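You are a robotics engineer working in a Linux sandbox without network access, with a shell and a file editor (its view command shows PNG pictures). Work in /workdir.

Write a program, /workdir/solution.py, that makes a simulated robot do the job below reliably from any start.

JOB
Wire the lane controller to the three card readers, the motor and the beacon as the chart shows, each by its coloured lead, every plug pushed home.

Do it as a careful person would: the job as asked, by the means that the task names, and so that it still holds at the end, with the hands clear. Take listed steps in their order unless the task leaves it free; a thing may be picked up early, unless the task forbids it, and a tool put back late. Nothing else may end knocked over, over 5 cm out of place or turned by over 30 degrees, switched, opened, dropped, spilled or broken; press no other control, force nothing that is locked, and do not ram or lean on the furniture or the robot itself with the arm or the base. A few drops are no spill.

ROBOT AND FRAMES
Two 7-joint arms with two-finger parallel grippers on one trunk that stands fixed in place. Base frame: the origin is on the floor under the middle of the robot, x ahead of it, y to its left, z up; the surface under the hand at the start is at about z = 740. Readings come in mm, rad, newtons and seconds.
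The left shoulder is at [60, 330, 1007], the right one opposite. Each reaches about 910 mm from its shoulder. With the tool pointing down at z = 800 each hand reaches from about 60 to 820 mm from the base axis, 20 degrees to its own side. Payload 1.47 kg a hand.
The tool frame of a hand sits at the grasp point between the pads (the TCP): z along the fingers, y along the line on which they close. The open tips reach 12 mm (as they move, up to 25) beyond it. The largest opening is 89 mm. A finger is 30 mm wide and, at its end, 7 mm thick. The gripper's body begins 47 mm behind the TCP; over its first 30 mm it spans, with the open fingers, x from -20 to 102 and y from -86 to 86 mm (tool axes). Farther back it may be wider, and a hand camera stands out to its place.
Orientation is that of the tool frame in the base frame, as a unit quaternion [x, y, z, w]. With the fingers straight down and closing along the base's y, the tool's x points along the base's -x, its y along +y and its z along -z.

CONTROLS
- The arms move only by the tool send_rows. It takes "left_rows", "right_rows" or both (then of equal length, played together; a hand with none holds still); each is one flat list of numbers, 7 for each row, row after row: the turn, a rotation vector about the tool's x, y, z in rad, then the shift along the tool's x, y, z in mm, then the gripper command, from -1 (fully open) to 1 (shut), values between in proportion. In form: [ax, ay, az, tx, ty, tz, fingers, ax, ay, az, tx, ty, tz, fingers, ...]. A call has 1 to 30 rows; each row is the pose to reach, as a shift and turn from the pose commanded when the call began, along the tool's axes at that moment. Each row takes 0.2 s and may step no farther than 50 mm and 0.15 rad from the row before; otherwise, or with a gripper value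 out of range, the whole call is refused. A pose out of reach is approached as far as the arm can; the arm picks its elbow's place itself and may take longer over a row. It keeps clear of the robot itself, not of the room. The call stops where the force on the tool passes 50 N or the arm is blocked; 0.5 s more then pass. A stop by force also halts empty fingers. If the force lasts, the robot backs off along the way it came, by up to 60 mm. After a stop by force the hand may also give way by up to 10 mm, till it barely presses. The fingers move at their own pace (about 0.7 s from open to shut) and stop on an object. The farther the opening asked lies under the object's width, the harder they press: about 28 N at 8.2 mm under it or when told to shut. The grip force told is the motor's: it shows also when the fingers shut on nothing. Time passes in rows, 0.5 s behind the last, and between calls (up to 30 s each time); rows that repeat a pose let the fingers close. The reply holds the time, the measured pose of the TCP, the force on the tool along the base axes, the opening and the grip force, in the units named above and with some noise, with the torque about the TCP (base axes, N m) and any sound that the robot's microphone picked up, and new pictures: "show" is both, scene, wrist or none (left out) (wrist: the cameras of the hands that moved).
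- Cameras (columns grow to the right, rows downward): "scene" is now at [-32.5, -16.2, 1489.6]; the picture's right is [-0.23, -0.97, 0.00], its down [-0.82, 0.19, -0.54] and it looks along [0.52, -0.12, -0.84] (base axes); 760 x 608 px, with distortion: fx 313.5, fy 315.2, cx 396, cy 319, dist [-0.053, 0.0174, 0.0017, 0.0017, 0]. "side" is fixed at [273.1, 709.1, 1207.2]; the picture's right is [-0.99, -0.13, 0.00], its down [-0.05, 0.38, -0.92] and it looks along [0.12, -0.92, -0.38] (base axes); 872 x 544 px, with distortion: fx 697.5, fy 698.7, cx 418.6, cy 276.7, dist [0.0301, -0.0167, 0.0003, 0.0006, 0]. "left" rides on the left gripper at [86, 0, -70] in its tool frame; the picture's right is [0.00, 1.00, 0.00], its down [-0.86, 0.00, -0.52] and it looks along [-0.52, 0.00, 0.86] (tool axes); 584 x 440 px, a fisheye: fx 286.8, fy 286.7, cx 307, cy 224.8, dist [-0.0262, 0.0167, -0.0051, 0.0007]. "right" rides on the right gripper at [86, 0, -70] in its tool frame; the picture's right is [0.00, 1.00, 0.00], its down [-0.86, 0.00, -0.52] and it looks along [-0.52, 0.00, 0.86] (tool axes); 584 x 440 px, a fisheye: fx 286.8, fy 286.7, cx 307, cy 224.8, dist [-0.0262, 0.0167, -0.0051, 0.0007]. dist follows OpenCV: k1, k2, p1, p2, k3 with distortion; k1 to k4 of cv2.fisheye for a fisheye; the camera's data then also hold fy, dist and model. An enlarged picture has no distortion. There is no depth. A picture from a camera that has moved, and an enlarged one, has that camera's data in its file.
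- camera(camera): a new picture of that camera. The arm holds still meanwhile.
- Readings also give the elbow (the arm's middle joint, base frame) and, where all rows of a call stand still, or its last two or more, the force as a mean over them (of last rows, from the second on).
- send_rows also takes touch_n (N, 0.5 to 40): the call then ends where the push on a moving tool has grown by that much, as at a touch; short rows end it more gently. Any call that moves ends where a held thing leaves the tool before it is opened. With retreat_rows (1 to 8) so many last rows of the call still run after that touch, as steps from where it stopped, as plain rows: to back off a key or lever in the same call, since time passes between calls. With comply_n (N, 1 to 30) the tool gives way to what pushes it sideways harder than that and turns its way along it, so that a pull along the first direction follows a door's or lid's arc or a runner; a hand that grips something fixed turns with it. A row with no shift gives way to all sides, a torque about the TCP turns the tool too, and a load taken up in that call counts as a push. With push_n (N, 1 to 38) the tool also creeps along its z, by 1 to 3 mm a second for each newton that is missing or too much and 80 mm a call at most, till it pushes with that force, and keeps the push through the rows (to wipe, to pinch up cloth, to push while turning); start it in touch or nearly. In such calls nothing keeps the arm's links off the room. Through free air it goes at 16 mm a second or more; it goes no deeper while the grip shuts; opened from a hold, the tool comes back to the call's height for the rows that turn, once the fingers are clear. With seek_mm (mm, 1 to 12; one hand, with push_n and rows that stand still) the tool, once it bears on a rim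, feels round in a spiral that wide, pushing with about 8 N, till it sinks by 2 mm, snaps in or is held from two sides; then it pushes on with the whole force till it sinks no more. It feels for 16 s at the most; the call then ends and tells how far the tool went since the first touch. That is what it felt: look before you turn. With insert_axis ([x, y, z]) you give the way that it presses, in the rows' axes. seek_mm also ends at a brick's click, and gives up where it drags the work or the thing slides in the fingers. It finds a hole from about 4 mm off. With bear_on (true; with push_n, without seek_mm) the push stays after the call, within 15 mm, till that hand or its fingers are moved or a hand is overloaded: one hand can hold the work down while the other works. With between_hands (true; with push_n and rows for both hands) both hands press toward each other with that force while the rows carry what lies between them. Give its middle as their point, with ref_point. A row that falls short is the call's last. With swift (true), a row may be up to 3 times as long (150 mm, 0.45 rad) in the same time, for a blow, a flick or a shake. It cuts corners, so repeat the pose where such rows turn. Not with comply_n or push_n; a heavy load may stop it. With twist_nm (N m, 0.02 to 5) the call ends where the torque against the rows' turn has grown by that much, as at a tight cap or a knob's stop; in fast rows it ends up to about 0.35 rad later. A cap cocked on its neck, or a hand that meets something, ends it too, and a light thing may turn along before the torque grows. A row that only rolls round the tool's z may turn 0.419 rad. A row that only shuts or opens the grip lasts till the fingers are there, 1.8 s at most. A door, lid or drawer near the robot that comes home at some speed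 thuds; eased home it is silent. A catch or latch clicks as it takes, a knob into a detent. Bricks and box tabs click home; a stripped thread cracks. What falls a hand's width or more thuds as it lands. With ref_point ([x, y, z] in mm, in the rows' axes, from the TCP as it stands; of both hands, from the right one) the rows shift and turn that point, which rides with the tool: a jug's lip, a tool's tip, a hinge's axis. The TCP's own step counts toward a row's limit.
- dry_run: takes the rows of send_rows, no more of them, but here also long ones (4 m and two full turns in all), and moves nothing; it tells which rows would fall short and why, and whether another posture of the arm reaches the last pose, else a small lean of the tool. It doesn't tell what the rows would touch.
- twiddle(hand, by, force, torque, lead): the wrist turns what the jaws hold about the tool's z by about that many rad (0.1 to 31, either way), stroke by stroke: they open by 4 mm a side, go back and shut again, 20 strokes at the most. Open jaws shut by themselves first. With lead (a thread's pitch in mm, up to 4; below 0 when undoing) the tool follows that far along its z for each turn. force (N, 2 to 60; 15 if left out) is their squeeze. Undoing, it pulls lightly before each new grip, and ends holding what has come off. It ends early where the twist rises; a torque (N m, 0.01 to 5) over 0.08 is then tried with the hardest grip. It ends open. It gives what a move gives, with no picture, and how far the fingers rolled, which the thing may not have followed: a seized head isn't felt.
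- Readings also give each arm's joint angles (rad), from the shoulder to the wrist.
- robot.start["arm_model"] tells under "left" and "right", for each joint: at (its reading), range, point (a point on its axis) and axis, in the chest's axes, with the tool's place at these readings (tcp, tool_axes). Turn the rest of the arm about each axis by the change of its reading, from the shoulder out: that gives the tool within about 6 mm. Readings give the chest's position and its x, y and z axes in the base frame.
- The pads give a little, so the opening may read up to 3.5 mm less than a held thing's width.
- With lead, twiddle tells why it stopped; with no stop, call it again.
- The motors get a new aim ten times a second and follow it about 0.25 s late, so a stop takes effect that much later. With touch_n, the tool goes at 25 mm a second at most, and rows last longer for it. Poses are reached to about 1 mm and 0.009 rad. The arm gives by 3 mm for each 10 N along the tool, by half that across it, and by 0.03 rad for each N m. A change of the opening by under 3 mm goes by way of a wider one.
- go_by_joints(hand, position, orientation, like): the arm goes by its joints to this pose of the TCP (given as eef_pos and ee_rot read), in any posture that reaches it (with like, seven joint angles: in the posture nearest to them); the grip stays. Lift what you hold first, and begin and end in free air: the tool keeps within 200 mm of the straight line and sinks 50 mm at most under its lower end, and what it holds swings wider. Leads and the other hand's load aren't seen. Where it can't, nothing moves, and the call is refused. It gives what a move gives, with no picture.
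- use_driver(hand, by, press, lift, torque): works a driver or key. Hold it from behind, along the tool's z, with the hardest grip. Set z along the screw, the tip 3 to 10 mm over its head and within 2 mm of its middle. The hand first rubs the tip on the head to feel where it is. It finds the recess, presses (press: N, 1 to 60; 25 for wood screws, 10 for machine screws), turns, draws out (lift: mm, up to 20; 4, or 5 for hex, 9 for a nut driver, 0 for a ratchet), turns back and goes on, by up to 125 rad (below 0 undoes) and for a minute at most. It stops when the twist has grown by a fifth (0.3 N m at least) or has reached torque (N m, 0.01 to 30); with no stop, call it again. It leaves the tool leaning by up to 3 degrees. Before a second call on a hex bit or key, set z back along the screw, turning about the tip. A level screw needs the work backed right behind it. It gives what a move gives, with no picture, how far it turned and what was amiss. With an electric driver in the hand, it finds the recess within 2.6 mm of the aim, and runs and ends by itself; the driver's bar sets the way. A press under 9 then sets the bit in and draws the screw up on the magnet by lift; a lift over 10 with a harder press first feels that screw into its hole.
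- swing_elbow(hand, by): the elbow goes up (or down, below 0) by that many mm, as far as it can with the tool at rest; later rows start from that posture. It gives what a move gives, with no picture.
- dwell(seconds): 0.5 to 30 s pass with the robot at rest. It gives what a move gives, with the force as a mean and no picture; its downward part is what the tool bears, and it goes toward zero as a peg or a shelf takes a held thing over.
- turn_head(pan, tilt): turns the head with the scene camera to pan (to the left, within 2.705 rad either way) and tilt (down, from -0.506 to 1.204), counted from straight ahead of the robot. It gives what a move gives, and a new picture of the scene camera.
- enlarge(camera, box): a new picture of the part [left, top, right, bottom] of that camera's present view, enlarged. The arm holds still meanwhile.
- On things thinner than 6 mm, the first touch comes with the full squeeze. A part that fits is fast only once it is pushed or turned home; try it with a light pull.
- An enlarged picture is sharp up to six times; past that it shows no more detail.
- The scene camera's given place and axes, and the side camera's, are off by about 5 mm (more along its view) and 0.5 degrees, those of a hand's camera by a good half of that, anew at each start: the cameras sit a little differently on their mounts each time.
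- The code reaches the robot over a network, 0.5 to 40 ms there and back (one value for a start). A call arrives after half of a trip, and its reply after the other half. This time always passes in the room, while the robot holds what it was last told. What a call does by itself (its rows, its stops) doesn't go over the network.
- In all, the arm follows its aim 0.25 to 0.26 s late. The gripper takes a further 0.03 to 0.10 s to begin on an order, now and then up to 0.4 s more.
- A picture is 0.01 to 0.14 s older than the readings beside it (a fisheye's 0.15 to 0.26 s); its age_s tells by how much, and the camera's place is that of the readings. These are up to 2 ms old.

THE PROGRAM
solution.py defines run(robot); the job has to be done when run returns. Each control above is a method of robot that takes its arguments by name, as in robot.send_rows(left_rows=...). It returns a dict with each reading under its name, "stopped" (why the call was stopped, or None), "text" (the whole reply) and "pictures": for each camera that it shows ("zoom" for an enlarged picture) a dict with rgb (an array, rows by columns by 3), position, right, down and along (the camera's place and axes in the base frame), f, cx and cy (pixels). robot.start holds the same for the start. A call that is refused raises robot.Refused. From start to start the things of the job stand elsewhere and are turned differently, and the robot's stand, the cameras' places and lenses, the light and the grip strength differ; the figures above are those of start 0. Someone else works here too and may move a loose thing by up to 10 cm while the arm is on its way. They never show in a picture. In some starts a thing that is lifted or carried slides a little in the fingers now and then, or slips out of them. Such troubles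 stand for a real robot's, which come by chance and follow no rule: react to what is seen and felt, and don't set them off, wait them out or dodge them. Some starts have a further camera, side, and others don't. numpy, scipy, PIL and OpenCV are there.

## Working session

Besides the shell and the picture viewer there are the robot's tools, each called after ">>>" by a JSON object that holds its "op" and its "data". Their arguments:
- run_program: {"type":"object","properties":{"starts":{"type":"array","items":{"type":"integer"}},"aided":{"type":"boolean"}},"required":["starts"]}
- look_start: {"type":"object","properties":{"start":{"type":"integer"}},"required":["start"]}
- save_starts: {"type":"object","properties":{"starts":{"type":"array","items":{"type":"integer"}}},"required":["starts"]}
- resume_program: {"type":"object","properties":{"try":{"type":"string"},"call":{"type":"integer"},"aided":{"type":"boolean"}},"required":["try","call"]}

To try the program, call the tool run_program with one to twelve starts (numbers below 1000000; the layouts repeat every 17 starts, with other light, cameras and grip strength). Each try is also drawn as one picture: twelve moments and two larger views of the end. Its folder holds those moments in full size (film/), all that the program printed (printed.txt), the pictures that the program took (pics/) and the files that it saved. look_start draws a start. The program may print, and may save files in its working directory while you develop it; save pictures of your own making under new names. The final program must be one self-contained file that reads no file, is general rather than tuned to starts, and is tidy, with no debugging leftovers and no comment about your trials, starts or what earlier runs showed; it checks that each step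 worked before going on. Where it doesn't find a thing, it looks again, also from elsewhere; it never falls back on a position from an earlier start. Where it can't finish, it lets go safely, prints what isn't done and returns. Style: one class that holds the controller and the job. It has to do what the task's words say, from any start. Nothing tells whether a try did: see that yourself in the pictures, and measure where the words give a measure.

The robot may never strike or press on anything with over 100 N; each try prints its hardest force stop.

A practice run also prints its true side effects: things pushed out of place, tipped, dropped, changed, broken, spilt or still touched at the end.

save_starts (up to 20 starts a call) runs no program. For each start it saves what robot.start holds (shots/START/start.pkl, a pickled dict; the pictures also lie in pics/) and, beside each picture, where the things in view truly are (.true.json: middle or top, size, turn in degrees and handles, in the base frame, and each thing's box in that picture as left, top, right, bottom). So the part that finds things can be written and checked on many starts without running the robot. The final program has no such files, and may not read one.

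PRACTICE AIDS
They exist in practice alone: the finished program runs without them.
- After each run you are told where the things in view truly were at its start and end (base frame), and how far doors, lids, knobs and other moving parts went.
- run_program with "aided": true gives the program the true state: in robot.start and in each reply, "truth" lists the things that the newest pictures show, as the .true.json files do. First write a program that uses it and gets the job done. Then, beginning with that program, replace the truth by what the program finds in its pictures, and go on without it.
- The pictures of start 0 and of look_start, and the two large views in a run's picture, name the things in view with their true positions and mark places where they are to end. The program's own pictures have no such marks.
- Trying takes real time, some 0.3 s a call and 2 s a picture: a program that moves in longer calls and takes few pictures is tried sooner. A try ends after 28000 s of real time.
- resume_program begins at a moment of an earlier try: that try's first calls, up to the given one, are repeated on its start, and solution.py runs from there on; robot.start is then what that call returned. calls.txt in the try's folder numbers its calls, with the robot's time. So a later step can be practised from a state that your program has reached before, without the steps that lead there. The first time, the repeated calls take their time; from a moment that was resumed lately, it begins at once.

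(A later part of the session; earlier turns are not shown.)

```bash
cd /workdir && cat src/g_job.py src/z_*.py
```

```text
    # ---- Taking stock

    def in_sockets(self):
        """Looks which of the plugs that were pushed in are still home. Gives those that are in, home or not."""
        plugs = []
        for colour, sockets in self.wiring.items():
            for socket in filter(lambda socket: socket.pushed, sockets):
                view = self.overview[int(self.side(socket.place) < 0)]
                plug = self.fit_plug([view], colour, self.seat(socket, 3), LYING, (1.5, 0.9))
                out = -self.depth(plug.pose[:3]) - PLUGS[socket.kind].body[0]
                socket.home = min(out, 1.5) if socket.home is None else socket.home
                socket.pushed = plug.fit > 0.4 and out < PLUGS[socket.kind].pin[0]
                socket.wired = socket.pushed and out < socket.home + 1.0
                plug.pose, plug.socket = self.seat(socket, out), socket
                plugs += [plug] * int(socket.pushed)
        return plugs

    def add_loose(self, plugs, views, sides):
        """Adds to some plugs the clearest ones that views of the table show, up to two of each colour."""
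        for colour in self.wiring:
            found = []
            for view, side in zip(views, sides):
                middle = self.around([*self.row_middle[:2], TABLE + 7], [-200], [side], [0])[0]
                if sum(plug.colour == colour for plug in plugs) < 2:
                    found += [(plug, view) for plug in
                              self.find_plugs(view, colour, sheet(middle, *self.row_axes[:2], 460, 700, 1.0))]
            for plug, view in sorted(found, key=lambda sighting: -sighting[0].fit):
                mates = [other for other in plugs if other.colour == colour]
                if len(mates) < 2 and all(apart(plug.pose, mate.pose) > 11 for mate in mates):
                    self.note_leads(view, plug)
                    plugs.append(plug)

    def look_from_above(self, hand, side):
        """A view of one side of the table from a hand."""
        middle = self.around([*self.row_middle[:2], TABLE], [-200], [side], [0])[0]
        self.opening[hand] = FULL_OPENING
        self.approach(hand, np.array([*self.around(middle, [-90], [0], [270])[0], self.row_yaw, 0.5, 0]))
        view = self.look(hand, self.around(middle, [-200, 200], [-330, 330], [0]))
        self.park(hand)
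        return view

    def survey(self):
        """Finds all plugs with the scene camera; looks for missing ones with the hands, and along their leads."""
        self.stand_clear()
        middle, sides = [*self.row_middle[:2], TABLE], (230, -230)
        self.overview = [self.look("scene", self.around(middle, [-370, 50], [side - 290, side + 290], [0]))
                         for side in sides]
        plugs = self.in_sockets()
        self.add_loose(plugs, self.overview, sides)
        for hand in HANDS:
            if len(plugs) < SOCKET_COUNT:
                with suppress(Trouble):
                    self.add_loose(plugs, [self.look_from_above(hand, SIDE[hand] * 280)], [SIDE[hand] * 280])
        found = [plug.colour for plug in plugs]
        return plugs + [self.far_end(plug) for plug in plugs if found.count(plug.colour) == 1]

    # ---- Planning

    def setbacks_at(self, place, radius=12):
        """How many steps have failed at a place."""
        return sum(apart(step.place, place) < radius for step in self.setbacks)

    def grips(self, plug):
        """Yields each socket, hand and lean with which a plug can be wired from where it is."""
        empty = [socket for socket in self.wiring[plug.colour] if not socket.pushed]
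        for socket, hand, lean in product([plug.socket] if plug.socket else empty, HANDS, (0.1, 0.26, 0.42)):
            start, end = (self.hand_at(pose, self.hold_for(plug, lean)) for pose in (plug.pose, self.seat(socket)))
            if self.reaches(hand, end) and self.can_take(hand, start):
                yield socket, hand, lean

    def plan_wiring(self, plug, mate):
        """The handiest way to wire a plug. A lead's first plug goes back along it, uncrossed, to spare its mate."""
        failed = [step for step in self.setbacks if apart(step.place, plug.pose) < 12]
        left_of_mate = (plug.pose[:3] - mate.pose[:3]) @ plug_axes(plug.pose)[:, 1] > 0
        steps = []
        for socket, hand, lean in self.grips(plug):
            cost = (100 * abs(lean - (0.1 if plug.flanked else 0.25))
                    - 0.02 * SIDE[hand] * (socket.place[1] + plug.pose[1])
                    + sum(100 + 20 * (step.hand == hand) + 20 * (step.socket is socket) for step in failed))
            if not mate.socket:
                way = unit(socket.place - np.mean([other.place for other in self.wiring[plug.colour]], axis=0))
                crossed = (way @ self.row_axes[1] > 0) != left_of_mate
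                cost += 40 * crossed + 40 * (1 + way @ heading(plug.pose[3]))
            steps.append(Record(action=self.wire, plug=plug, place=plug.pose, hand=hand, socket=socket, lean=lean,
                                cost=cost))
        return min(steps, key=lambda step: step.cost, default=None)

    def pinches(self, plug, course):
        """Yields the ways to pinch a plug's lead where it lies free: near the plug and in line with it first."""
        shown = self.sample(self.overview, plug.colour, course[None, :, :3])[0][0] > 0.5
        distances = gaps(course, [plug.pose])
        slacks = distances[0] + TRACE_STEP * np.arange(len(course)) - distances
        styles = [(0.26, 0), (0.55, 0), (0.35, 0.4), (0.35, -0.4), (0.55, 0.75), (0.55, -0.75)]
        options = []
        for index, (lean, skew), about in product(np.flatnonzero(shown[3::2]) * 2 + 3, styles, (np.pi, 0)):
            place = course[index]
            cost = 4 * (index + slacks[index]) + 150 * self.setbacks_at(place, 25) + 100 * (lean + abs(skew))
            options.append(Record(cost=cost, index=index, slack=slacks[index], place=place, yaw=place[3] + about,
                                  lean=lean, skew=skew))
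        for option in sorted(options, key=lambda option: option.cost):
            grip = self.pinch_at(option.place[:3], option.yaw + option.skew, option.lean)
            if (self.clears_boxes(grip)
                    and self.pinch_crowding(self.overview, plug.colour, option.place, grip[3], 24) < 5):
                yield from (Record(**vars(option), grip=grip, hand=hand) for hand in HANDS
                            if self.can_take(hand, grip) and SIDE[hand] * grip[1] > -220)

    def leads_seen(self):
        """For each colour, the places on the table where its lead is seen."""
        points, _, _ = footprint([*self.row_middle[:2], TABLE + 3], self.row_yaw, np.arange(-340, 0, 3.0),
                                 np.arange(-560, 560, 3.0))
        return {colour: points[self.sample(self.overview, colour, points)[0] > 0.5] for colour in self.wiring}

    def plan_landing(self, plug, mate, pinch, clutter, fixed):
        """Where best to draw a pinched lead in a straight line. Its plug follows like a trailer."""
        rod = (plug.pose[:3] - pinch.place[:3]) * [1, 1, 0]
        rod_yaw, rod_length = np.arctan2(rod[1], rod[0]), np.linalg.norm(rod)
        lengths, angles = np.meshgrid(np.arange(15, 271, 15), np.linspace(-1.75, 1.75, 15))
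        turns = 2 * np.arctan(np.tan(angles / 2) * np.exp(-lengths / rod_length)) - angles
        spots = pinch.place[:3] - (lengths[..., None] + 0.7 * pinch.slack) * heading(rod_yaw - angles)
        places = spots + (rod_length + 0.7 * pinch.slack) * heading(rod_yaw + turns) + 4 * UP
        room = gaps(places, clutter)
        costs = (0.4 * lengths + 30 * np.abs(turns) + 3 * np.maximum(self.depth(places) + 95, 0)
                 + np.maximum(35 + 0.1 * rod_length - room, 0) * 10 + np.maximum(12 - room, 0).cumsum(axis=1) * 3
                 + 500 * (gaps(spots, fixed) < 16).cumsum(axis=1).clip(0, 1))
        allowed = ((gaps(places, [plug.pose]) > 30 + 0.1 * rod_length) & (self.depth(spots) > -300)
                   & (np.abs(self.side(spots)) < self.side(self.sockets[0].place) + 130))
        if mate.socket:
            allowed &= gaps(spots, [mate.pose]) + TRACE_STEP * pinch.index < LEAD_REACH
        rolls = (-1) ** len(self.standing) * np.array([0.95, -0.95]) if plug.standing else [0]
        for at, roll in product(sorted(zip(*np.nonzero(allowed)), key=lambda at: costs[at])[:25], rolls):
            landing = self.unwound(pinch.hand, self.pinch_at(spots[at], pinch.yaw + turns[at], pinch.lean, roll))
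            way = np.linspace(self.unwound(pinch.hand, pinch.grip), landing, 6)
            laid = Record(**{**vars(plug), "pose": np.array([*places[at], plug.pose[3] + turns[at], 0, 0])})
            if (abs(way[-1, 3] - way[0, 3]) < 2.6 and self.can_take(pinch.hand, landing) and any(self.grips(laid))
                    and all(self.clears_boxes(raised(pose, 20)) for pose in way)):
                return Record(action=self.tow, plug=plug, place=pinch.place, hand=pinch.hand, socket=None,
                              grip=pinch.grip, landing=landing, laid=laid, cost=pinch.cost + costs[at])
        return None

    def plan_tow(self, plug, mate):
        """The handiest way to tow a plug to where it can be taken; it is rolled over if it stands on its side."""
        course, seen = self.trace(plug, 300), self.leads_seen()
        own = seen.pop(plug.colour)
        begun = [colour for colour in seen if any(socket.pushed for socket in self.wiring[colour])]
        fixed = np.vstack([np.empty((0, 3))] + [seen[colour] for colour in begun])
        tows = []
        for pinch in islice(self.pinches(plug, course), 40):
            towed = (gaps(own, [plug.pose]) < 22) | (gaps(own, course[:pinch.index + 8]) < 10)
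            tows.append(self.plan_landing(plug, mate, pinch, np.vstack([own[~towed], *seen.values()]), fixed))
        return min(filter(None, tows), key=lambda tow: tow.cost, default=None)

    def drape(self, colour):
        """Where a lead will hang once it is wired: from its sockets down to a point between them."""
        ends = [self.seat(socket, 14)[:3] for socket in self.wiring[colour]]
        tip = np.mean(ends, axis=0) - np.sqrt(max(LEAD_REACH ** 2 - apart(*ends) ** 2, 0)) / 2 * self.row_axes[0]
        return np.vstack([np.linspace(end, tip, 20) for end in ends])

    def rank(self, pair, plugs):
        """When a lead is to be wired, the lower the sooner.

        One that is begun goes first, then those near the boxes. One waits that lies under a loose lead, or
        that would come to hang over a loose plug.
        """
        if any(plug.socket for plug in pair):
            return -400
        others = [plug for plug in plugs if not plug.socket and plug.colour != pair[0].colour]
        rank = 80 * sum(plug.covered for plug in pair) - max(self.depth(plug.pose[:3]) for plug in pair)
        rank += 90 * sum(gaps([plug.pose], self.drape(pair[0].colour))[0] < 25 for plug in others)
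        courses = np.array([self.trace(plug, LEAD_REACH // 2)[:, :3] for plug in pair])
        line = np.linspace(courses[:, :-1], courses[:, 1:], TRACE_STEP, endpoint=False).reshape(1, -1, 3)
        loose = {plug.colour for plug in others}
        hidden = sum((self.sample(self.overview, colour, line)[0] > 0.5).sum() for colour in loose)
        return rank + min(8 * hidden, 100)

    def next_step(self, plugs):
        """The next plug to wire or, if the lead whose turn it is has none that can be taken, to tow."""
        tasks = []
        for colour in self.wiring:
            pair = [plug for plug in plugs if plug.colour == colour]
            failed = [step for step in self.setbacks if step.plug.colour == colour]
            rank = self.rank(pair, plugs) + 15 * len(failed) ** 2 if pair else 0
            tows_failed = sum(step.socket is None for step in failed)
            for plug, mate in permutations(pair, 2):
                if plug.socket and plug.socket.wired:
                    continue
                plug.standing = any(apart(plug.pose, pose) < 12 for pose in self.standing)
                wiring = None if plug.standing else self.plan_wiring(plug, mate)
                if wiring:
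                    tasks.append((rank + wiring.cost + 100 * plug.covered, wiring, plug, mate))
                if not plug.socket:
                    delay = 220 if wiring else 70 + 0.3 * max(self.depth(plug.pose[:3]) + 100, 0)
                    tasks.append((rank + delay + 90 * tows_failed, None, plug, mate))
        tasks.sort(key=lambda task: task[0])
        return next(filter(None, (wiring or self.plan_tow(plug, mate) for _, wiring, plug, mate in tasks)), None)

    # ---- The job

    def prepare(self):
        """Finds and measures the sockets and reads the chart."""
        self.stand_clear()
        self.turn_head(np.array([620, -60, TABLE + 30]))
        self.find_sockets()
        self.turn_head(self.row_middle - 100 * self.row_axes[0])
        self.measure_sockets()
        self.stand_clear()
        self.wiring = self.read_chart()

    def attempt(self, step):
        """Does a step, and leaves its hand empty and clear whether it works or not."""
        try:
            step.action(step)
        except (Trouble, self.robot.Refused) as trouble:
            print(f"Setback: {trouble}.")
            self.setbacks.append(step)
            if self.held and self.reading[f"{step.hand}_width"] > 8:
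                self.put_back()
        finally:
            self.let_go(step.hand)

    def work(self):
        """Does the job, and tells what is left of it."""
        try:
            self.prepare()
            plugs = self.survey()
            for _ in range(MOST_STEPS):
                step = self.next_step(plugs)
                if step is None:
                    break
                self.attempt(step)
                plugs = self.survey()
        except (Trouble, self.robot.Refused) as trouble:
            print(f"Stopped: {trouble}.")
            with suppress(self.robot.Refused):
                self.stand_clear()
        left = [colour for colour, sockets in self.wiring.items() if not all(socket.wired for socket in sockets)]
        if not self.wiring or left:
            print(f"Not done: these leads aren't wired: {', '.join(left or HUES)}.")
        else:
            print("Done: every plug is home.")


import pickle, time
np.set_printoptions(precision=1,suppress=True,linewidth=220)
LOG=open('log.txt','w',buffering=1)
_print=print
def print(*a,**k):
    _print(*a,file=LOG)
    if str(a[0]).startswith(('Done','Not done','Stopped')): _print(*a)
def _p(x): return str(np.round(np.array(x,float)*[1,1,1,57.3,57.3,57.3][:len(x)],1))
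def _pl(x): return '%s %s fit %.2f%s%s%s'%(x.colour,_p(x.pose),getattr(x,'fit',0),' COV'*int(x.covered),' fl'*int(x.flanked),' IN' if x.socket else '')
def _t(w): return '#%d t%.0f'%(w.n,w.reading['time'])
def _true(w,tag):
    r=w.reading
    if w.held and 'truth' in r:
        g=w.held_pose(); T=[t for t in r['truth'] if t['name']==w.held.colour+' plug']
        if T:
            t=min(T,key=lambda t:np.linalg.norm(t['centre']-g[:3])); print('      TRUE',tag,(t['centre']-g[:3])@plug_axes(g)-[1.5*(w.held.colour not in('red','orange')),0,0],t.get('tilt'))
def _wrap(name,before=None,after=None):
    f=getattr(Wirer,name)
    def g(w,*a,**k):
        if before: before(w,*a,**k)
        r=f(w,*a,**k)
        if after: after(w,r,*a,**k)
        return r
    setattr(Wirer,name,g)
def _survey(w,plugs):
    print(_t(w),'survey wired',''.join(str(int(s.wired)) for s in w.sockets))
    for p in plugs:
        if not(p.socket and p.socket.wired): print('      .',_pl(p))
    d=dict(w.__dict__); d['robot']=None; d['overview']=[]; d['setbacks']=[Record(**{**vars(s),'action':None}) for s in w.setbacks]
    keep=[s.sightings for s in w.sockets]
    for s in w.sockets: s.sightings=[]
    d['reading']={k:v for k,v in w.reading.items() if k!='pictures'}
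    d['lenses']={k:{**v,'rgb':v['rgb'][...,:0]} for k,v in w.lenses.items()}
    d['plugs']=plugs; d['zooms']=w.zoom_ids
    pickle.dump(d,open('state_%03d.pkl'%w.n,'wb'))
    w.clock=time.process_time()
def _step(w,s,plugs):
    if s is None: return
    if s.socket: print(_t(w),'WIRE',_pl(s.plug),'->',[id(x) for x in w.sockets].index(id(s.socket)),s.hand,s.lean)
    else: print(_t(w),'TOW',_pl(s.plug),s.hand,'at',_p(s.place),'grip',_p(s.grip),'to',_p(s.landing),'laid',_p(s.laid.pose[:4]),'cost %.0f'%s.cost,'cpu %.1f'%(time.process_time()-w.clock))
def _fit(w,r,views,colour,guess,doubt,*a):
    if doubt is HELD: print('   held',_p([*((r.pose[:3]-guess[:3])@plug_axes(guess)),*(r.pose[3:]-guess[3:])]),'fit %.2f'%r.fit); _true(w,'carried')
    if doubt is PROPPED: print('   propped fit',_pl(r))
_wrap('survey',after=_survey); _wrap('next_step',after=_step); _wrap('fit_plug',after=_fit)
_wrap('inspect',after=lambda w,r,*a:print('  ',_t(w),'inspected',_pl(r)))
_wrap('lower',after=lambda w,r,h,g:print('  ',_t(w),'lowered miss',_p(w.pose(h)-w.unwound(h,g)),w.reading[h+'_force']))
_wrap('set_fingers',after=lambda w,r,h,o:o<20 and print('  ',_t(w),'took',r,'asked',o,w.reading[h+'_finger_force']))
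_wrap('push',after=lambda w,r,s:print('  ',_t(w),'pushed',_p(w.held_pose()-w.seat(s))))
_wrap('look',after=lambda w,r,c,p:setattr(w,'zoom_ids',getattr(w,'zoom_ids',[])+[(w.n,c)]))
_call=Wirer.call
def call(w,control,**a):
    w.n+=1
    try: r=_call(w,control,**a)
    except Exception as e:
        print('   #%d'%w.n,control,'REFUSED',e); raise
    extra=[l for l in r['text'].split('\n') if l and not l.startswith(('left_','right_','chest','head','time'))]
    with open('moves.txt','a') as f:
        for h in HANDS:
            if h+'_rows' in a or a.get('hand')==h:
                _print('#%d t%.1f'%(w.n,r['time']),control,h,len(a.get(h+'_rows',[]))//7,_p(w.pose(h)),r[h+'_joint angles'],'w',r[h+'_width'],r[h+'_finger_force'],'F',r[h+'_force'],extra,file=f)
    heard=[l for l in extra if l.startswith('heard') or 'out of reach' in l or 'leant' in l]
    if (r['stopped'] or heard) and not (heard==['heard: snap'] and 'seek_mm' in a): print('   !#%d'%w.n,control,(r['stopped'] or '')[:150],heard,[(r[h+'_force'],r[h+'_width']) for h in HANDS if h+'_rows' in a],[l for l in extra if 'first touch' in l])
    elif 'seek_mm' in a: print('   snap',str(r['stopped'])[:18],[l[-18:] for l in extra if 'first touch' in l])
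    return r
def _goal(w,hand,*goals,**a):
    with open('moves.txt','a') as f: _print('   goal',*(_p(g) for g in goals),file=f)
_wrap('move',before=_goal)
Wirer.call=call; Wirer.n=0; Wirer.clock=0
def run(robot):
    w=Wirer(robot)
    w.work()
    L=open('log.txt').read()
    _print('steps',L.count(' WIRE ')+L.count(' TOW '),'tows',L.count(' TOW '),'setbacks',L.count('Setback'),'leant',L.count('leant'),'refused',L.count('REFUSED'))
import pickle
np.set_printoptions(precision=2,suppress=True,linewidth=220)
def _fmt(w,x):
    if isinstance(x,(list,tuple)): return ''.join('\n      '+_fmt(w,y) for y in x)
    if hasattr(x,'fit'): return '%s %s fit %.2f hid %.2f cr %s'%(x.colour,np.round(x.pose*[1,1,1,57.3,57.3,57.3],1),x.fit,x.hidden,getattr(x,'crowding',''))
    if hasattr(x,'socket'): return '%s -> socket %s %s lean %.2f cost %.0f'%(_fmt(w,x.plug),x.socket and [id(s) for s in w.sockets].index(id(x.socket)),x.hand,x.lean,x.cost)
    if isinstance(x,np.ndarray) and x.shape==(6,): return str(np.round(x*[1,1,1,57.3,57.3,57.3],1))
    return str(x)
def note(w,tag,x=None,text=False):
    r=w.reading; h=next((h for h in HANDS if h not in w.parked),'left')
    print('#%d t%.0f'%(w.n,r['time']),tag,_fmt(w,x),'' if tag in('survey','way') else '| w %s F %s'%(r[h+'_width'],r[h+'_force']))
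    if w.held and tag in('gripped','carried') and 'truth' in r:
        g=w.plug_in(w.held.hand,w.held.hold)
        T=[t for t in r['truth'] if t['name']==w.held.colour+' plug']
        if T:
            t=min(T,key=lambda t:np.linalg.norm(t['centre']-g[:3])); print('      TRUE',(t['centre']-g[:3])@plug_axes(g),t.get('tilt'),t.get('foot_top_z'))
    if text: print(*('      '+l+'\n' for l in r['text'].split('\n') if l and 'joints allow' not in l and not l.startswith(('left_','right_','chest','head','time'))),end='')
    if tag=='survey':
        d=dict(w.__dict__); d['robot']=d['overview']=None
        d['sockets'],d['wiring']=pickle.loads(pickle.dumps((w.sockets,w.wiring)))
        for s in d['sockets']: s.sightings=[]
        d['reading']={k:v for k,v in r.items() if k!='pictures'}
        pickle.dump(d,open('state_%03d.pkl'%w.n,'wb'))
_call=Wirer.call
def call(w,control,**a):
    w.n=getattr(w,'n',0)+1
    try: r=_call(w,control,**a)
    except Exception as e:
        print('   #%d'%w.n,control,'REFUSED',e); raise
    with open('moves.txt','a') as f:
        for h in HANDS:
            if h+'_rows' in a or a.get('hand')==h:
                print('#%d t%.1f'%(w.n,r['time']),control,h,len(a.get(h+'_rows',[]))//7,_fmt(w,w.pose(h)),r[h+'_joint angles'],'w',r[h+'_width'],r[h+'_finger_force'],'F',r[h+'_force'],[l for l in r['text'].split('\n') if l and not l.startswith(('left_','right_','chest','head','time'))],file=f)
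    heard=[l for l in r['text'].split('\n') if l.startswith('heard')]
    if r['stopped'] or heard: print('   #%d'%w.n,control,r['stopped'],heard,{h:(r[h+'_force'],r[h+'_width']) for h in HANDS if h+'_rows' in a})
    return r
_move=Wirer.move
def move(w,hand,*goals,**a):
    with open('moves.txt','a') as f: print('   goal',*(_fmt(w,np.array(g,float)) for g in goals),file=f)
    return _move(w,hand,*goals,**a)
Wirer.move=move
Wirer.note=note; Wirer.call=call; Wirer.n=0
def run(robot):
    w=Wirer(robot); w.prepare(); h='left'
    def say(t): r=w.reading; print('   ',t,w.pose(h)[:3],'w',r[h+'_width'],'ff',r[h+'_finger_force'],'F',r[h+'_force'])
    for k,(lean,off,gap) in enumerate(((0,0,0.8),(0.26,0,0.8),(0.55,0,0.8),(0.55,0.75,0.8),(0.3,0.45,0.8),(0,0,1.6),(0.55,0.75,0.0))):
        plug=max((p for p in w.survey() if p.colour=='green'),key=lambda p:p.pose[0]); w.note('plug',plug)
        c=w.trace(w.overview,plug)[8]; print(lean,off,gap,c)
        pose=np.array([0,0,0,c[3]+np.pi+off,lean,0]); A=tool_axes(pose)
        x=-12*min(1,lean/0.25)
        pose[:3]=c[:3]-A@[x,0,FINGER_LENGTH]; pose[2]=TABLE+gap+FINGER_LENGTH*np.cos(lean)+15*np.sin(lean)
        w.opening[h]=20
        w.approach(h,pose+[0,0,60,0,0,0]); w.reach(h,pose+[0,0,10,0,0,0],rest=1)
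        w.move(h,pose,step=3,touch_n=4); say('down'); w.move(h,pose); say('down')
        w.set_fingers(h,0); say('shut'); w.look(h,w.around(c[:3],[-35,35],[-35,35],[0]))
        w.move(h,pose+[0,0,15,0,0,0],step=8); say('up')
        q=pose+[*(heading(c[3])*25*(-1)**k)[:2],15,0,0,0]
        w.move(h,q,step=8); say('pulled'); w.look(h,w.around(c[:3]+q[:3]-pose[:3],[-35,35],[-35,35],[0]))
        w.move(h,q-[0,0,12,0,0,0],step=8); w.let_go(h)
    w.note('plug',max((p for p in w.survey() if p.colour=='green'),key=lambda p:p.pose[0]))


def run(robot):
    Wirer(robot).work()
import pickle
np.set_printoptions(precision=2,suppress=True,linewidth=220)
def _fmt(w,x):
    if isinstance(x,(list,tuple)): return ''.join('\n      '+_fmt(w,y) for y in x)
    if hasattr(x,'fit'): return '%s %s fit %.2f hid %.2f cr %s'%(x.colour,np.round(x.pose*[1,1,1,57.3,57.3,57.3],1),x.fit,x.hidden,getattr(x,'crowding',''))
    if hasattr(x,'socket'): return '%s -> socket %s %s lean %.2f cost %.0f'%(_fmt(w,x.plug),x.socket and [id(s) for s in w.sockets].index(id(x.socket)),x.hand,x.lean,x.cost)
    if isinstance(x,np.ndarray) and x.shape==(6,): return str(np.round(x*[1,1,1,57.3,57.3,57.3],1))
    return str(x)
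def note(w,tag,x=None,text=False):
    r=w.reading; h=next((h for h in HANDS if h not in w.parked),'left')
    print('#%d t%.0f'%(w.n,r['time']),tag,_fmt(w,x),'' if tag in('survey','way') else '| w %s F %s'%(r[h+'_width'],r[h+'_force']))
    if w.held and tag in('gripped','carried') and 'truth' in r:
        g=w.plug_in(w.held.hand,w.held.hold)
        T=[t for t in r['truth'] if t['name']==w.held.colour+' plug']
        if T:
            t=min(T,key=lambda t:np.linalg.norm(t['centre']-g[:3])); print('      TRUE',(t['centre']-g[:3])@plug_axes(g),t.get('tilt'),t.get('foot_top_z'))
    if text: print(*('      '+l+'\n' for l in r['text'].split('\n') if l and 'joints allow' not in l and not l.startswith(('left_','right_','chest','head','time'))),end='')
    if tag=='survey':
        d=dict(w.__dict__); d['robot']=d['overview']=None
        d['sockets'],d['wiring']=pickle.loads(pickle.dumps((w.sockets,w.wiring)))
        for s in d['sockets']: s.sightings=[]
        d['reading']={k:v for k,v in r.items() if k!='pictures'}
        pickle.dump(d,open('state_%03d.pkl'%w.n,'wb'))
_call=Wirer.call
def call(w,control,**a):
    w.n=getattr(w,'n',0)+1
    try: r=_call(w,control,**a)
    except Exception as e:
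        print('   #%d'%w.n,control,'REFUSED',e); raise
    with open('moves.txt','a') as f:
        for h in HANDS:
            if h+'_rows' in a or a.get('hand')==h:
                print('#%d t%.1f'%(w.n,r['time']),control,h,len(a.get(h+'_rows',[]))//7,_fmt(w,w.pose(h)),r[h+'_joint angles'],'w',r[h+'_width'],r[h+'_finger_force'],'F',r[h+'_force'],[l for l in r['text'].split('\n') if l and not l.startswith(('left_','right_','chest','head','time'))],file=f)
    heard=[l for l in r['text'].split('\n') if l.startswith('heard')]
    if r['stopped'] or heard: print('   #%d'%w.n,control,r['stopped'],heard,{h:(r[h+'_force'],r[h+'_width']) for h in HANDS if h+'_rows' in a})
    return r
_move=Wirer.move
def move(w,hand,*goals,**a):
    with open('moves.txt','a') as f: print('   goal',*(_fmt(w,np.array(g,float)) for g in goals),file=f)
    return _move(w,hand,*goals,**a)
Wirer.move=move
Wirer.note=note; Wirer.call=call; Wirer.n=0
def run(robot):
    w=Wirer(robot); w.prepare()
```

```bash
cd /workdir && cat src/f_hands.py src/e_plugs.py src/d_chart.py
```

```text
    # ---- Grips

    def clears_boxes(self, pose, margin=5):
        """Whether a gripper at a pose keeps off the boxes, the things on them, the chart and the wired plugs."""
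        points = pose[:3] + gripper_outline() @ tool_axes(pose).T
        depth, height = self.depth(points) + margin, points[:, 2] - TABLE
        taken = [self.side(socket.place) for socket in self.sockets if socket.wired]
        in_line = (np.abs(self.side(points)[:, None] - taken) < 11).any(axis=1)
        return not ((depth > -45) & (height < 50) & in_line | (depth > 0) & (height < 73)
                    | (depth > 11) & (height < 108) | (depth > 113)).any()

    def can_take(self, hand, grip):
        """Whether a hand can look at a grip and then take it."""
        return self.reaches(hand, grip) and self.reaches(hand, self.hover_pose(grip, 40)) and self.clears_boxes(grip)

    def hover_pose(self, grip, back):
        """A pose above a grip and so far back from it; a higher one where the boxes are near."""
        pose = shifted(grip, 62 * UP - back * heading(grip[3]))
        if not all(self.clears_boxes(shifted(pose, way * heading(grip[3]))) for way in (0, back / 2, back)):
            pose[2] = max(pose[2], TABLE + 145)
        return pose

    @staticmethod
    def hold_for(plug, lean):
        """A grip a little behind a plug's front. The fingertips stay off the table, and above a flanking lead."""
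        clearance = 4.4 if plug.flanked and lean < 0.3 else 2.2
        ahead = FINGER_HALF_WIDTH * np.cos(lean) + FINGER_LENGTH * np.sin(lean) - 10
        below = FINGER_LENGTH * np.cos(lean) + FINGER_HALF_WIDTH * np.sin(lean) + clearance - PLUGS[plug.kind].body[2]
        return Record(lean=lean, offset=np.array([ahead, 0, -below]) @ tool_axes([0, 0, 0, 0, lean, 0]))

    @staticmethod
    def hand_at(plug_pose, hold):
        """The pose of a hand that has a plug at some pose."""
        pose = np.array([*plug_pose[:4], hold.lean - plug_pose[4], 0])
        return shifted(pose, -tool_axes(pose) @ hold.offset)

    @staticmethod
    def pinch_at(place, yaw, lean, roll=0.0):
        """The pose of a hand that has the lowest corners of its pads over a place, just off the table."""
        axes = tool_axes([*place, yaw, lean, roll])
        x, y, _ = place - axes @ [3 - FINGER_HALF_WIDTH, 0, FINGER_LENGTH]
        return np.array([x, y, TABLE + 1.1 - (gripper_outline() @ axes[2]).min(), yaw, lean, roll])

    def hold_on(self, hand, plug_pose):
        """The grip that a hand has on a plug at some pose, which the pads keep in their middle."""
        pose = self.pose(hand)
        return Record(lean=pose[4] + plug_pose[4], offset=(plug_pose[:3] - pose[:3]) @ tool_axes(pose) * [1, 0, 1])

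    def held_pose(self):
        """The pose of the plug that is held."""
        pose, hold = self.pose(self.held.hand), self.held.hold
        return np.array([*(pose[:3] + tool_axes(pose) @ hold.offset), pose[3], hold.lean - pose[4], 0])

    def seat(self, socket, back=0.0, up=0.0):
        """The pose of a plug that is home in a socket, or so far back and up from there."""
        place = self.around(socket.place, [-PLUGS[socket.kind].body[0] - back], [0], [up])[0]
        return np.array([*place, self.row_yaw, 0, 0])

    # ---- Handling

    def hover(self, hand, grip, back, place, span):
        """Looks at a place with a hand that stands above a grip and so far back from it, if it reaches there."""
        self.opening[hand] = WORK_OPENING
        pose = self.hover_pose(grip, back)
        self.approach(hand, pose if self.reaches(hand, pose) else self.hover_pose(grip, min(back, 40)))
        return self.look(hand, self.around(place, [-span, span], [-span, span], [0]))

    def lower(self, hand, grip):
        """Lowers a hovering hand to a grip."""
        if not self.clears_boxes(grip, 2):
            raise Trouble(f"the {hand} hand has no room there")
        self.reach(hand, raised(grip, self.pose(hand)[2] - grip[2]), raised(grip, 22))
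        self.ease(hand, grip)

    def let_go(self, hand):
        """Opens a hand a little and draws it back along its fingers."""
        self.held = None
        self.set_fingers(hand, WORK_OPENING)
        self.move(hand, shifted(self.pose(hand), -35 * self.tool(hand)[1][:, 2]), step=12, rest=0)

    def inspect(self, hand, plug, lean):
        """Measures a plug with a hand's camera: from above, and from the front unless it is in a socket."""
        hold = self.hold_for(plug, lean)
        views = [self.hover(hand, self.hand_at(plug.pose, hold), 100, plug.pose[:3], 70)]
        found = self.find_plugs(views[0], plug.colour, sheet(plug.pose[:3], *self.row_axes[:2], 140, 140, 0.7))
        seen = min(found, key=lambda other: apart(other.pose, plug.pose), default=None)
        if seen is None or apart(seen.pose, plug.pose) > 30:
            raise Trouble(f"a {plug.colour} plug isn't where it was seen")
        if not plug.socket:
            views.append(self.hover(hand, self.hand_at(seen.pose, hold), 0, seen.pose[:3], 40))
            seen = self.fit_plug(views, plug.colour, seen.pose, PROPPED)
            if not TABLE + 4 < seen.pose[2] < TABLE + 25:
                raise Trouble(f"a {plug.colour} plug doesn't lie on the table")
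            if seen.pose[2] < TABLE + 10.5:
                seen.pose[[2, 4]] = TABLE + 7, 0
        self.note_leads(views[0], seen)
        return seen

    def pick(self, step):
        """Takes a plug by its body. The fingers first close just short of it, to feel for a lead between them."""
        hand, plug = step.hand, self.inspect(step.hand, step.plug, step.lean)
        if plug.covered:
            raise Trouble(f"a lead lies across a {plug.colour} plug")
        _, broad, narrow = 2 * np.array(PLUGS[plug.kind].body)
        aside = ((WORK_OPENING - broad) / 2 - 2.2) * (plug.flanks[1] - plug.flanks[0]) / (plug.flanks.sum() + 6)
        beside = shifted(plug.pose, aside * plug_axes(plug.pose)[:, 1])
        self.lower(hand, self.hand_at(beside, self.hold_for(plug, step.lean)))
        if plug.flanked and self.set_fingers(hand, broad + 1) > broad + 2:
            raise Trouble(f"a lead lies against a {plug.colour} plug")
        width = self.set_fingers(hand, 0)
        if abs(width - narrow) < min(abs(width - broad), 1.0):
            self.standing.append(plug.pose)
            raise Trouble(f"a {plug.colour} plug stands on its narrow side")
        if abs(width - broad) > 1.5:
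            raise Trouble(f"the {hand} hand didn't get hold of a {plug.colour} plug")
        origin = self.seat(step.socket, 130, 7 - SOCKET_HEIGHT) if step.plug.socket else plug.pose
        self.held = Record(hand=hand, colour=plug.colour, hold=self.hold_on(hand, plug.pose), origin=origin)

    def carry(self, plug_pose):
        """Lifts the held plug over the wired ones and brings it to a pose, without tugging at its lead."""
        start, end = (np.array([*pose[:2], TABLE + 68, pose[3], 0, 0]) for pose in (self.held_pose(), plug_pose))
        clear = [shifted(pose, -max(self.depth(pose[:3]) + 60, 0) * self.row_axes[0]) for pose in (start, end)]
        way = [self.hand_at(pose, self.held.hold) for pose in (start, *clear, end, plug_pose)]
        tug = 5 + 2 * min(self.setbacks_at(self.held.origin), 3)
        self.reach(self.held.hand, *way, step=12, turn=0.1, touch_n=tug)

    def check_hold(self):
        """Looks whether the held plug has slid in the fingers, and allows for it if it is by little."""
        hand, pose = self.held.hand, self.held_pose()
        view = self.look(hand, self.around(pose[:3], [-30, 30], [-30, 30], [0]))
        seen = self.fit_plug([view], self.held.colour, pose, HELD)
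        slide = (seen.pose[:3] - pose[:3]) @ heading(pose[3])
        if seen.fit < 0.55 or not -3.5 < slide < 9:
            raise Trouble(f"the {self.held.colour} plug has slid in the fingers")
        if abs(slide) > 1.5:
            self.held.hold = self.hold_on(hand, shifted(pose, slide * heading(pose[3])))

    def push(self, socket):
        """Feels the held plug into the socket before it till it snaps, and presses it home; else draws it back."""
        hand, pin = self.held.hand, PLUGS[socket.kind].pin[0]
        for width in (4, 7):
            reply = self.call("send_rows", **self.rows(hand, [self.pose(hand)] * 30), push_n=15, seek_mm=width,
                              insert_axis=(self.row_axes[0] @ self.tool(hand)[1]).tolist())
            snapped = any(line.startswith("heard") and "snap" in line for line in reply["text"].splitlines())
            if snapped or self.depth(self.held_pose()[:3]) > self.depth(self.seat(socket, 2.5)[:3]):
                socket.pushed, socket.home = True, None
                self.move(hand, *[shifted(self.pose(hand), 4 * self.row_axes[0])] * 3, self.pose(hand))
                return
            ready = self.hand_at(self.seat(socket, pin + 4), self.held.hold)
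            way = (ready[:3] - self.pose(hand)[:3]) @ self.row_axes[0]
            self.reach(hand, shifted(self.pose(hand), way * self.row_axes[0]), ready, step=4)
        raise Trouble(f"the {self.held.colour} plug didn't snap home")

    def wire(self, step):
        """Takes a plug to its socket and pushes it home. It comes down close to the face, to push leads aside."""
        self.pick(step)
        if not step.plug.socket:
            pin = PLUGS[step.socket.kind].pin[0]
            self.carry(self.seat(step.socket, pin + 19, 24))
            self.check_hold()
            way = [self.seat(step.socket, pin + 3.5, up) for up in (18, 0)]
            self.ease(step.hand, *(self.hand_at(pose, self.held.hold) for pose in way))
        self.push(step.socket)

    def put_back(self):
        """Lays the held plug back where it lay, or else straight down."""
        try:
            self.carry(raised(self.held.origin, 1))
        except Trouble:
            pose = self.held_pose()
            pose[2] = TABLE + 8
            self.move(self.held.hand, self.hand_at(pose, self.held.hold), step=5, touch_n=5)

    def tow(self, step):
        """Pinches a lead behind a plug that can't be taken as it lies, and draws that plug to a free place."""
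        hand, colour = step.hand, step.plug.colour
        eye = step.grip[:3] + tool_axes(step.grip) @ self.eyes[hand][0]
        view = self.hover(hand, step.grip, (eye - step.place[:3]) @ heading(step.grip[3]), step.place[:3], 50)
        points, _, across = footprint(step.place[:3], step.place[3], np.arange(-5, 6), np.arange(-16, 16.1, 0.5))
        cover = np.convolve(self.sample([view], colour, points)[0].mean(axis=1), np.ones(7) / 7, "same")
        best = np.argmax(cover - 0.02 * np.abs(across[:, 0]))
        way = points[best].mean(axis=0) - step.place[:3]
        if cover[best] < 0.55 or self.pinch_crowding([view], colour, shifted(step.place, way), step.grip[3], 20) > 12:
            raise Trouble(f"the {colour} lead doesn't lie free where it was to be pinched")
        grip = shifted(step.grip, way)
        self.lower(hand, grip)
        if not 1.5 < self.set_fingers(hand, 0) < 6:
            raise Trouble(f"the {hand} hand didn't get hold of the {colour} lead")
        self.reach(hand, raised(grip, 20), raised(step.landing, 20), step=8, turn=0.08, touch_n=5)
        self.move(hand, raised(step.landing, 6), step=4, touch_n=4)
    # ---- Plugs

    @staticmethod
    def outline(view, kind, pose, pixels, blur):
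        """How much of the coloured part of a plug at a pose each of some pixels shows."""
        axes = plug_axes(pose)
        body, relief, pin = (inside(project(view, pose[:3] + part @ axes.T), pixels, blur) for part in plug_parts(kind))
        pin_in_front = (view.place - pose[:3]) @ axes[:, 0] > PLUGS[kind].body[0]
        return np.maximum(body, relief) * (1 - pin * pin_in_front)

    @staticmethod
    def shares(view, colour):
        """How much each pixel of a view shows a lead's colour, another lead's, and anything at all."""
        if not view.shares:
            each = colours(view.rgb)
            leads = sum(each.values())
            view.shares = {name: cv2.merge([own, leads - own, np.ones_like(own)]) for name, own in each.items()}
        return view.shares[colour]

    def sample(self, views, colour, points):
        """How much any of some views shows a lead's colour, and that of other leads, at a table of points."""
        seen = np.max([cv2.remap(self.shares(view, colour), project(view, points).astype(np.float32), None,
                                 cv2.INTER_LINEAR) for view in views], axis=0)
        return seen[..., 0], seen[..., 1]

    def patch(self, view, colour, place, grain):
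        """The pixels round a place, how much they show a lead's colour, and which no other lead hides."""
        sight = unit(place - view.place)
        across = unit(np.cross(sight, view.axes[:, 1]))
        fine = sheet(place, across, np.cross(sight, across), 60, 60, grain / 3)
        shares = cv2.blur(flatten(view, self.shares(view, colour), fine), (3, 3))[1::3, 1::3].reshape(-1, 3)
        points = on_sheet(fine, np.indices(fine.size).T[1::3, 1::3].reshape(-1, 2))
        own, other, seen = shares.T
        return Record(view=view, pixels=project(view, points), own=own, known=(seen > 0.99) & (other < 0.15),
                      scale=view.f / ((place - view.place) @ view.axes[:, 2]))

    def fit_plug(self, views, colour, guess, doubt, grains=(1.5, 0.6)):
        """Fits a plug's outline to pictures, from a guess with a doubt for each of its six values."""
        kind, pose, free = self.wiring[colour][0].kind, np.array(guess, float), np.flatnonzero(doubt)

        def drawn(patch, blur, part=slice(None)):
            return self.outline(patch.view, kind, pose, patch.pixels[part], blur * patch.scale)

        def misses(changes, patches, grain):
            pose[free] = guess[free] + changes * doubt[free]
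            return np.concatenate([changes * 0.5] + [drawn(patch, 0.8 * grain, patch.near) - patch.own[patch.near]
                                                     for patch in patches])

        changes = np.zeros(len(free))
        for grain in grains:
            patches = [self.patch(view, colour, pose[:3], grain) for view in views]
            for patch in patches:
                patch.near = patch.known & (drawn(patch, 3 * grain) > 0.05)
            changes = least_squares(misses, changes, args=(patches, grain), ftol=1e-3, max_nfev=15).x
            pose[free] = guess[free] + changes * doubt[free]
        fits = []
        for patch in patches:
            model, near = drawn(patch, 0.8 * grain), patch.known & (drawn(patch, 3) > 0.1)
            fits.append(np.minimum(model, patch.own)[near].sum() / (np.maximum(model, patch.own)[near].sum() + 1e-6))
        return Record(colour=colour, kind=kind, pose=pose, fit=min(fits), socket=None, covered=False, flanked=False)

    def find_plugs(self, view, colour, grid):
        """The plugs of a colour that lie on a level grid in front of the sockets, the clearest first."""
        own, other, _ = cv2.split((flatten(view, self.shares(view, colour), grid) > 0.4).astype(np.uint8))
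        disc = cv2.getStructuringElement(cv2.MORPH_ELLIPSE, (int(9 / grid.grain) | 1,) * 2)
        thickness = cv2.distanceTransform(own | cv2.morphologyEx(own, cv2.MORPH_CLOSE, disc) & other, cv2.DIST_L2, 5)
        kind, plugs = self.wiring[colour][0].kind, []
        for _ in range(8):
            _, most, _, peak = cv2.minMaxLoc(thickness)
            if most * grid.grain < 5:
                break
            core = np.argwhere(thickness > most - 1.5 / grid.grain)[:, ::-1]
            cell = core[np.linalg.norm(core - peak, axis=1) * grid.grain < 16].mean(axis=0)
            cv2.circle(thickness, np.round(cell).astype(int), int(13 / grid.grain), 0, -1)
            place = on_sheet(grid, cell)
            if self.depth(place) > 0:
                continue
            patch = self.patch(view, colour, place, 1.5)
            worth = (patch.own - 0.5) * patch.known
            guesses = [np.array([*place, yaw, 0, 0]) for yaw in np.arange(16) * np.pi / 8]
            best = max(guesses, key=lambda pose: self.outline(view, kind, pose, patch.pixels, patch.scale) @ worth)
            rough = max((self.fit_plug([view], colour, best + [0, 0, 0, turn, 0, 0], LYING, (1.5,))
                         for turn in (0, np.pi)), key=lambda plug: plug.fit)
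            plug = self.fit_plug([view], colour, rough.pose, LYING, (0.9,))
            new = all(apart(plug.pose, known.pose) > 11 for known in plugs)
            if new and plug.fit > 0.6 and self.depth(plug.pose[:3]) < -6:
                plugs.append(plug)
        return sorted(plugs, key=lambda plug: -plug.fit)

    def trace(self, plug, length):
        """Follows a lead from the tail of a plug, also under other leads; gives rows of x, y, z and heading."""
        tail = plug.pose[:3] - heading(plug.pose[3]) * (PLUGS[plug.kind].body[0] + RELIEF_LENGTH)
        courses, scores = np.array([[[*tail[:2], TABLE + 3, plug.pose[3] + np.pi]]]), np.zeros(1)
        turns = np.linspace(-0.48, 0.48, 13)
        for _ in range(length // TRACE_STEP):
            yaws = courses[:, -1, 3:] + turns
            places = courses[:, -1:, :3] + TRACE_STEP * heading(yaws)
            own, other = np.mean([self.sample(self.overview, plug.colour, places + shift * heading(yaws + np.pi / 2))
                                  for shift in (-1.5, 0, 1.5)], axis=0)
            gains = np.ravel(scores[:, None] + own + 0.6 * other - 2 * turns ** 2)
            ends, order = np.dstack([places, yaws]).reshape(-1, 4), np.argsort(-gains)
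            _, distinct = np.unique(np.round(ends[order] / [2, 2, 1, 0.2]), axis=0, return_index=True)
            kept = order[np.sort(distinct)[:300]]
            courses, scores = np.hstack([courses[kept // len(turns)], ends[kept, None]]), gains[kept]
        return courses[0, 1:]

    def far_end(self, plug):
        """A stand-in for the unseen plug at the other end of a lead, where that lead is last seen."""
        course = self.trace(plug, LEAD_REACH)
        own, _ = self.sample(self.overview, plug.colour, course[None, :, :3])
        x, y, _, yaw = course[np.flatnonzero(own > 0.5).max(initial=0)]
        return Record(colour=plug.colour, kind=plug.kind, pose=np.array([x, y, TABLE + 7, yaw, 0, 0]),
                      socket=None, covered=True, flanked=True)

    def note_leads(self, view, plug):
        """Notes whether a lead covers a plug, and how much flanks it, left and right, where the fingers come down."""
        points, along, across = footprint(plug.pose[:3], plug.pose[3], np.arange(-21, 23), np.arange(-27, 28))
        own, other = self.sample([view], plug.colour, points)
        own = own * (self.outline(view, plug.kind, plug.pose, project(view, points).reshape(-1, 2),
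                                  view.f / apart(view.place, plug.pose)).reshape(own.shape) < 0.02)
        on_top = np.abs(across) <= np.where(np.abs(along) < 14, 6, 2)
        flanks = [(side * across > 6) & (along < 12) for side in (1, -1)]
        plug.covered = ((other[on_top] > 0.5).sum() > 10
                        or min((own[flank & (np.abs(across) < 21)] > 0.5).sum() for flank in flanks) > 12)
        plug.flanks = np.array([((own + other)[flank] > 0.5).sum() for flank in flanks])
        plug.flanked = plug.flanks.max() > 6

    def pinch_crowding(self, views, colour, spot, yaw, span):
        """The area of leads where fingers would come down at a spot of a lead, other than that stretch of it."""
        points, _, _ = footprint(spot[:3], yaw, np.arange(14 - span, span + 4), np.arange(-span, span + 1))
        own, other = self.sample(views, colour, points)
        along, across = ((points - spot[:3]) @ heading(spot[3] + turn) for turn in (0, np.pi / 2))
        return int((own * (np.abs(across) > 5 + along ** 2 / 35) + other > 0.5).sum())

    # ---- The chart

    def labels_of(self, socket):
        """The lettering on the plate above a socket, from each picture that shows the socket."""
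        views = [self.view_of(hole.view.camera, hole.view.picture) for hole in socket.sightings]
        return [lettering(-self.front(view, socket.place + 19 * UP, 54, 17, 0.25)[1]) for view in views]

    def chart_ends(self, view):
        """For each colour, the lettering at the two ends of its line on the chart."""
        lines = {}
        for colour, share in colours(view.rgb).items():
            line = max(blobs(share > 0.5), key=lambda blob: np.ptp(blob[:, 0]), default=None)
            if line is None or np.ptp(line[:, 0]) < 80:
                return {}
            across = line[:, 0]
            lines[colour] = [line[across < across.min() + 5].mean(axis=0), line[across > across.max() - 5].mean(axis=0)]
        order = sorted(lines, key=lambda colour: lines[colour][0][1])
        warp, _ = cv2.findHomography(np.reshape([lines[colour] for colour in order], (-1, 2)),
                                     np.array([[x, 30.0 + 60 * row] for row in range(len(order)) for x in (110, 350)]))
        chart = cv2.warpPerspective(view.rgb.min(axis=2), warp, (510, 60 * len(order)))
        return {colour: [lettering(row[:, :104]), lettering(row[:, 356:])]
                for colour, row in zip(order, np.split(chart, len(order)))}

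    def match_chart(self, view):
        """The two sockets of each lead, by the likeness of the chart's lettering to that on their plates."""
        ends = self.chart_ends(view)
        if not ends:
            return None
        labels = [self.labels_of(socket) for socket in self.sockets]
        likeness = np.array([[max(alike(word, label) for label in seen) for seen in labels]
                             for pair in ends.values() for word in pair])
        rows, chosen = linear_sum_assignment(-likeness)
        pairs = {colour: [self.sockets[index] for index in pair] for colour, pair in zip(ends, chosen.reshape(-1, 2))}
        if likeness[rows, chosen].mean() > 0.55 and all(one.kind == other.kind for one, other in pairs.values()):
            return pairs
        return None

    def read_chart(self):
        """Reads the chart behind the sockets; looks wider, and with the head turned to it, if that fails."""
        for shift, span in ((0, 280), (0, 380), (180, 330), (-180, 330)):
            middle = self.around(self.row_middle, [190], [shift], [170])[0]
            if span > 300:
                self.turn_head(middle)
            pairs = self.match_chart(self.look("scene", self.around(middle, [-60, 60], [-span, span], [-140, 140])))
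            if pairs:
                return pairs
        raise Trouble("the chart couldn't be read")
```

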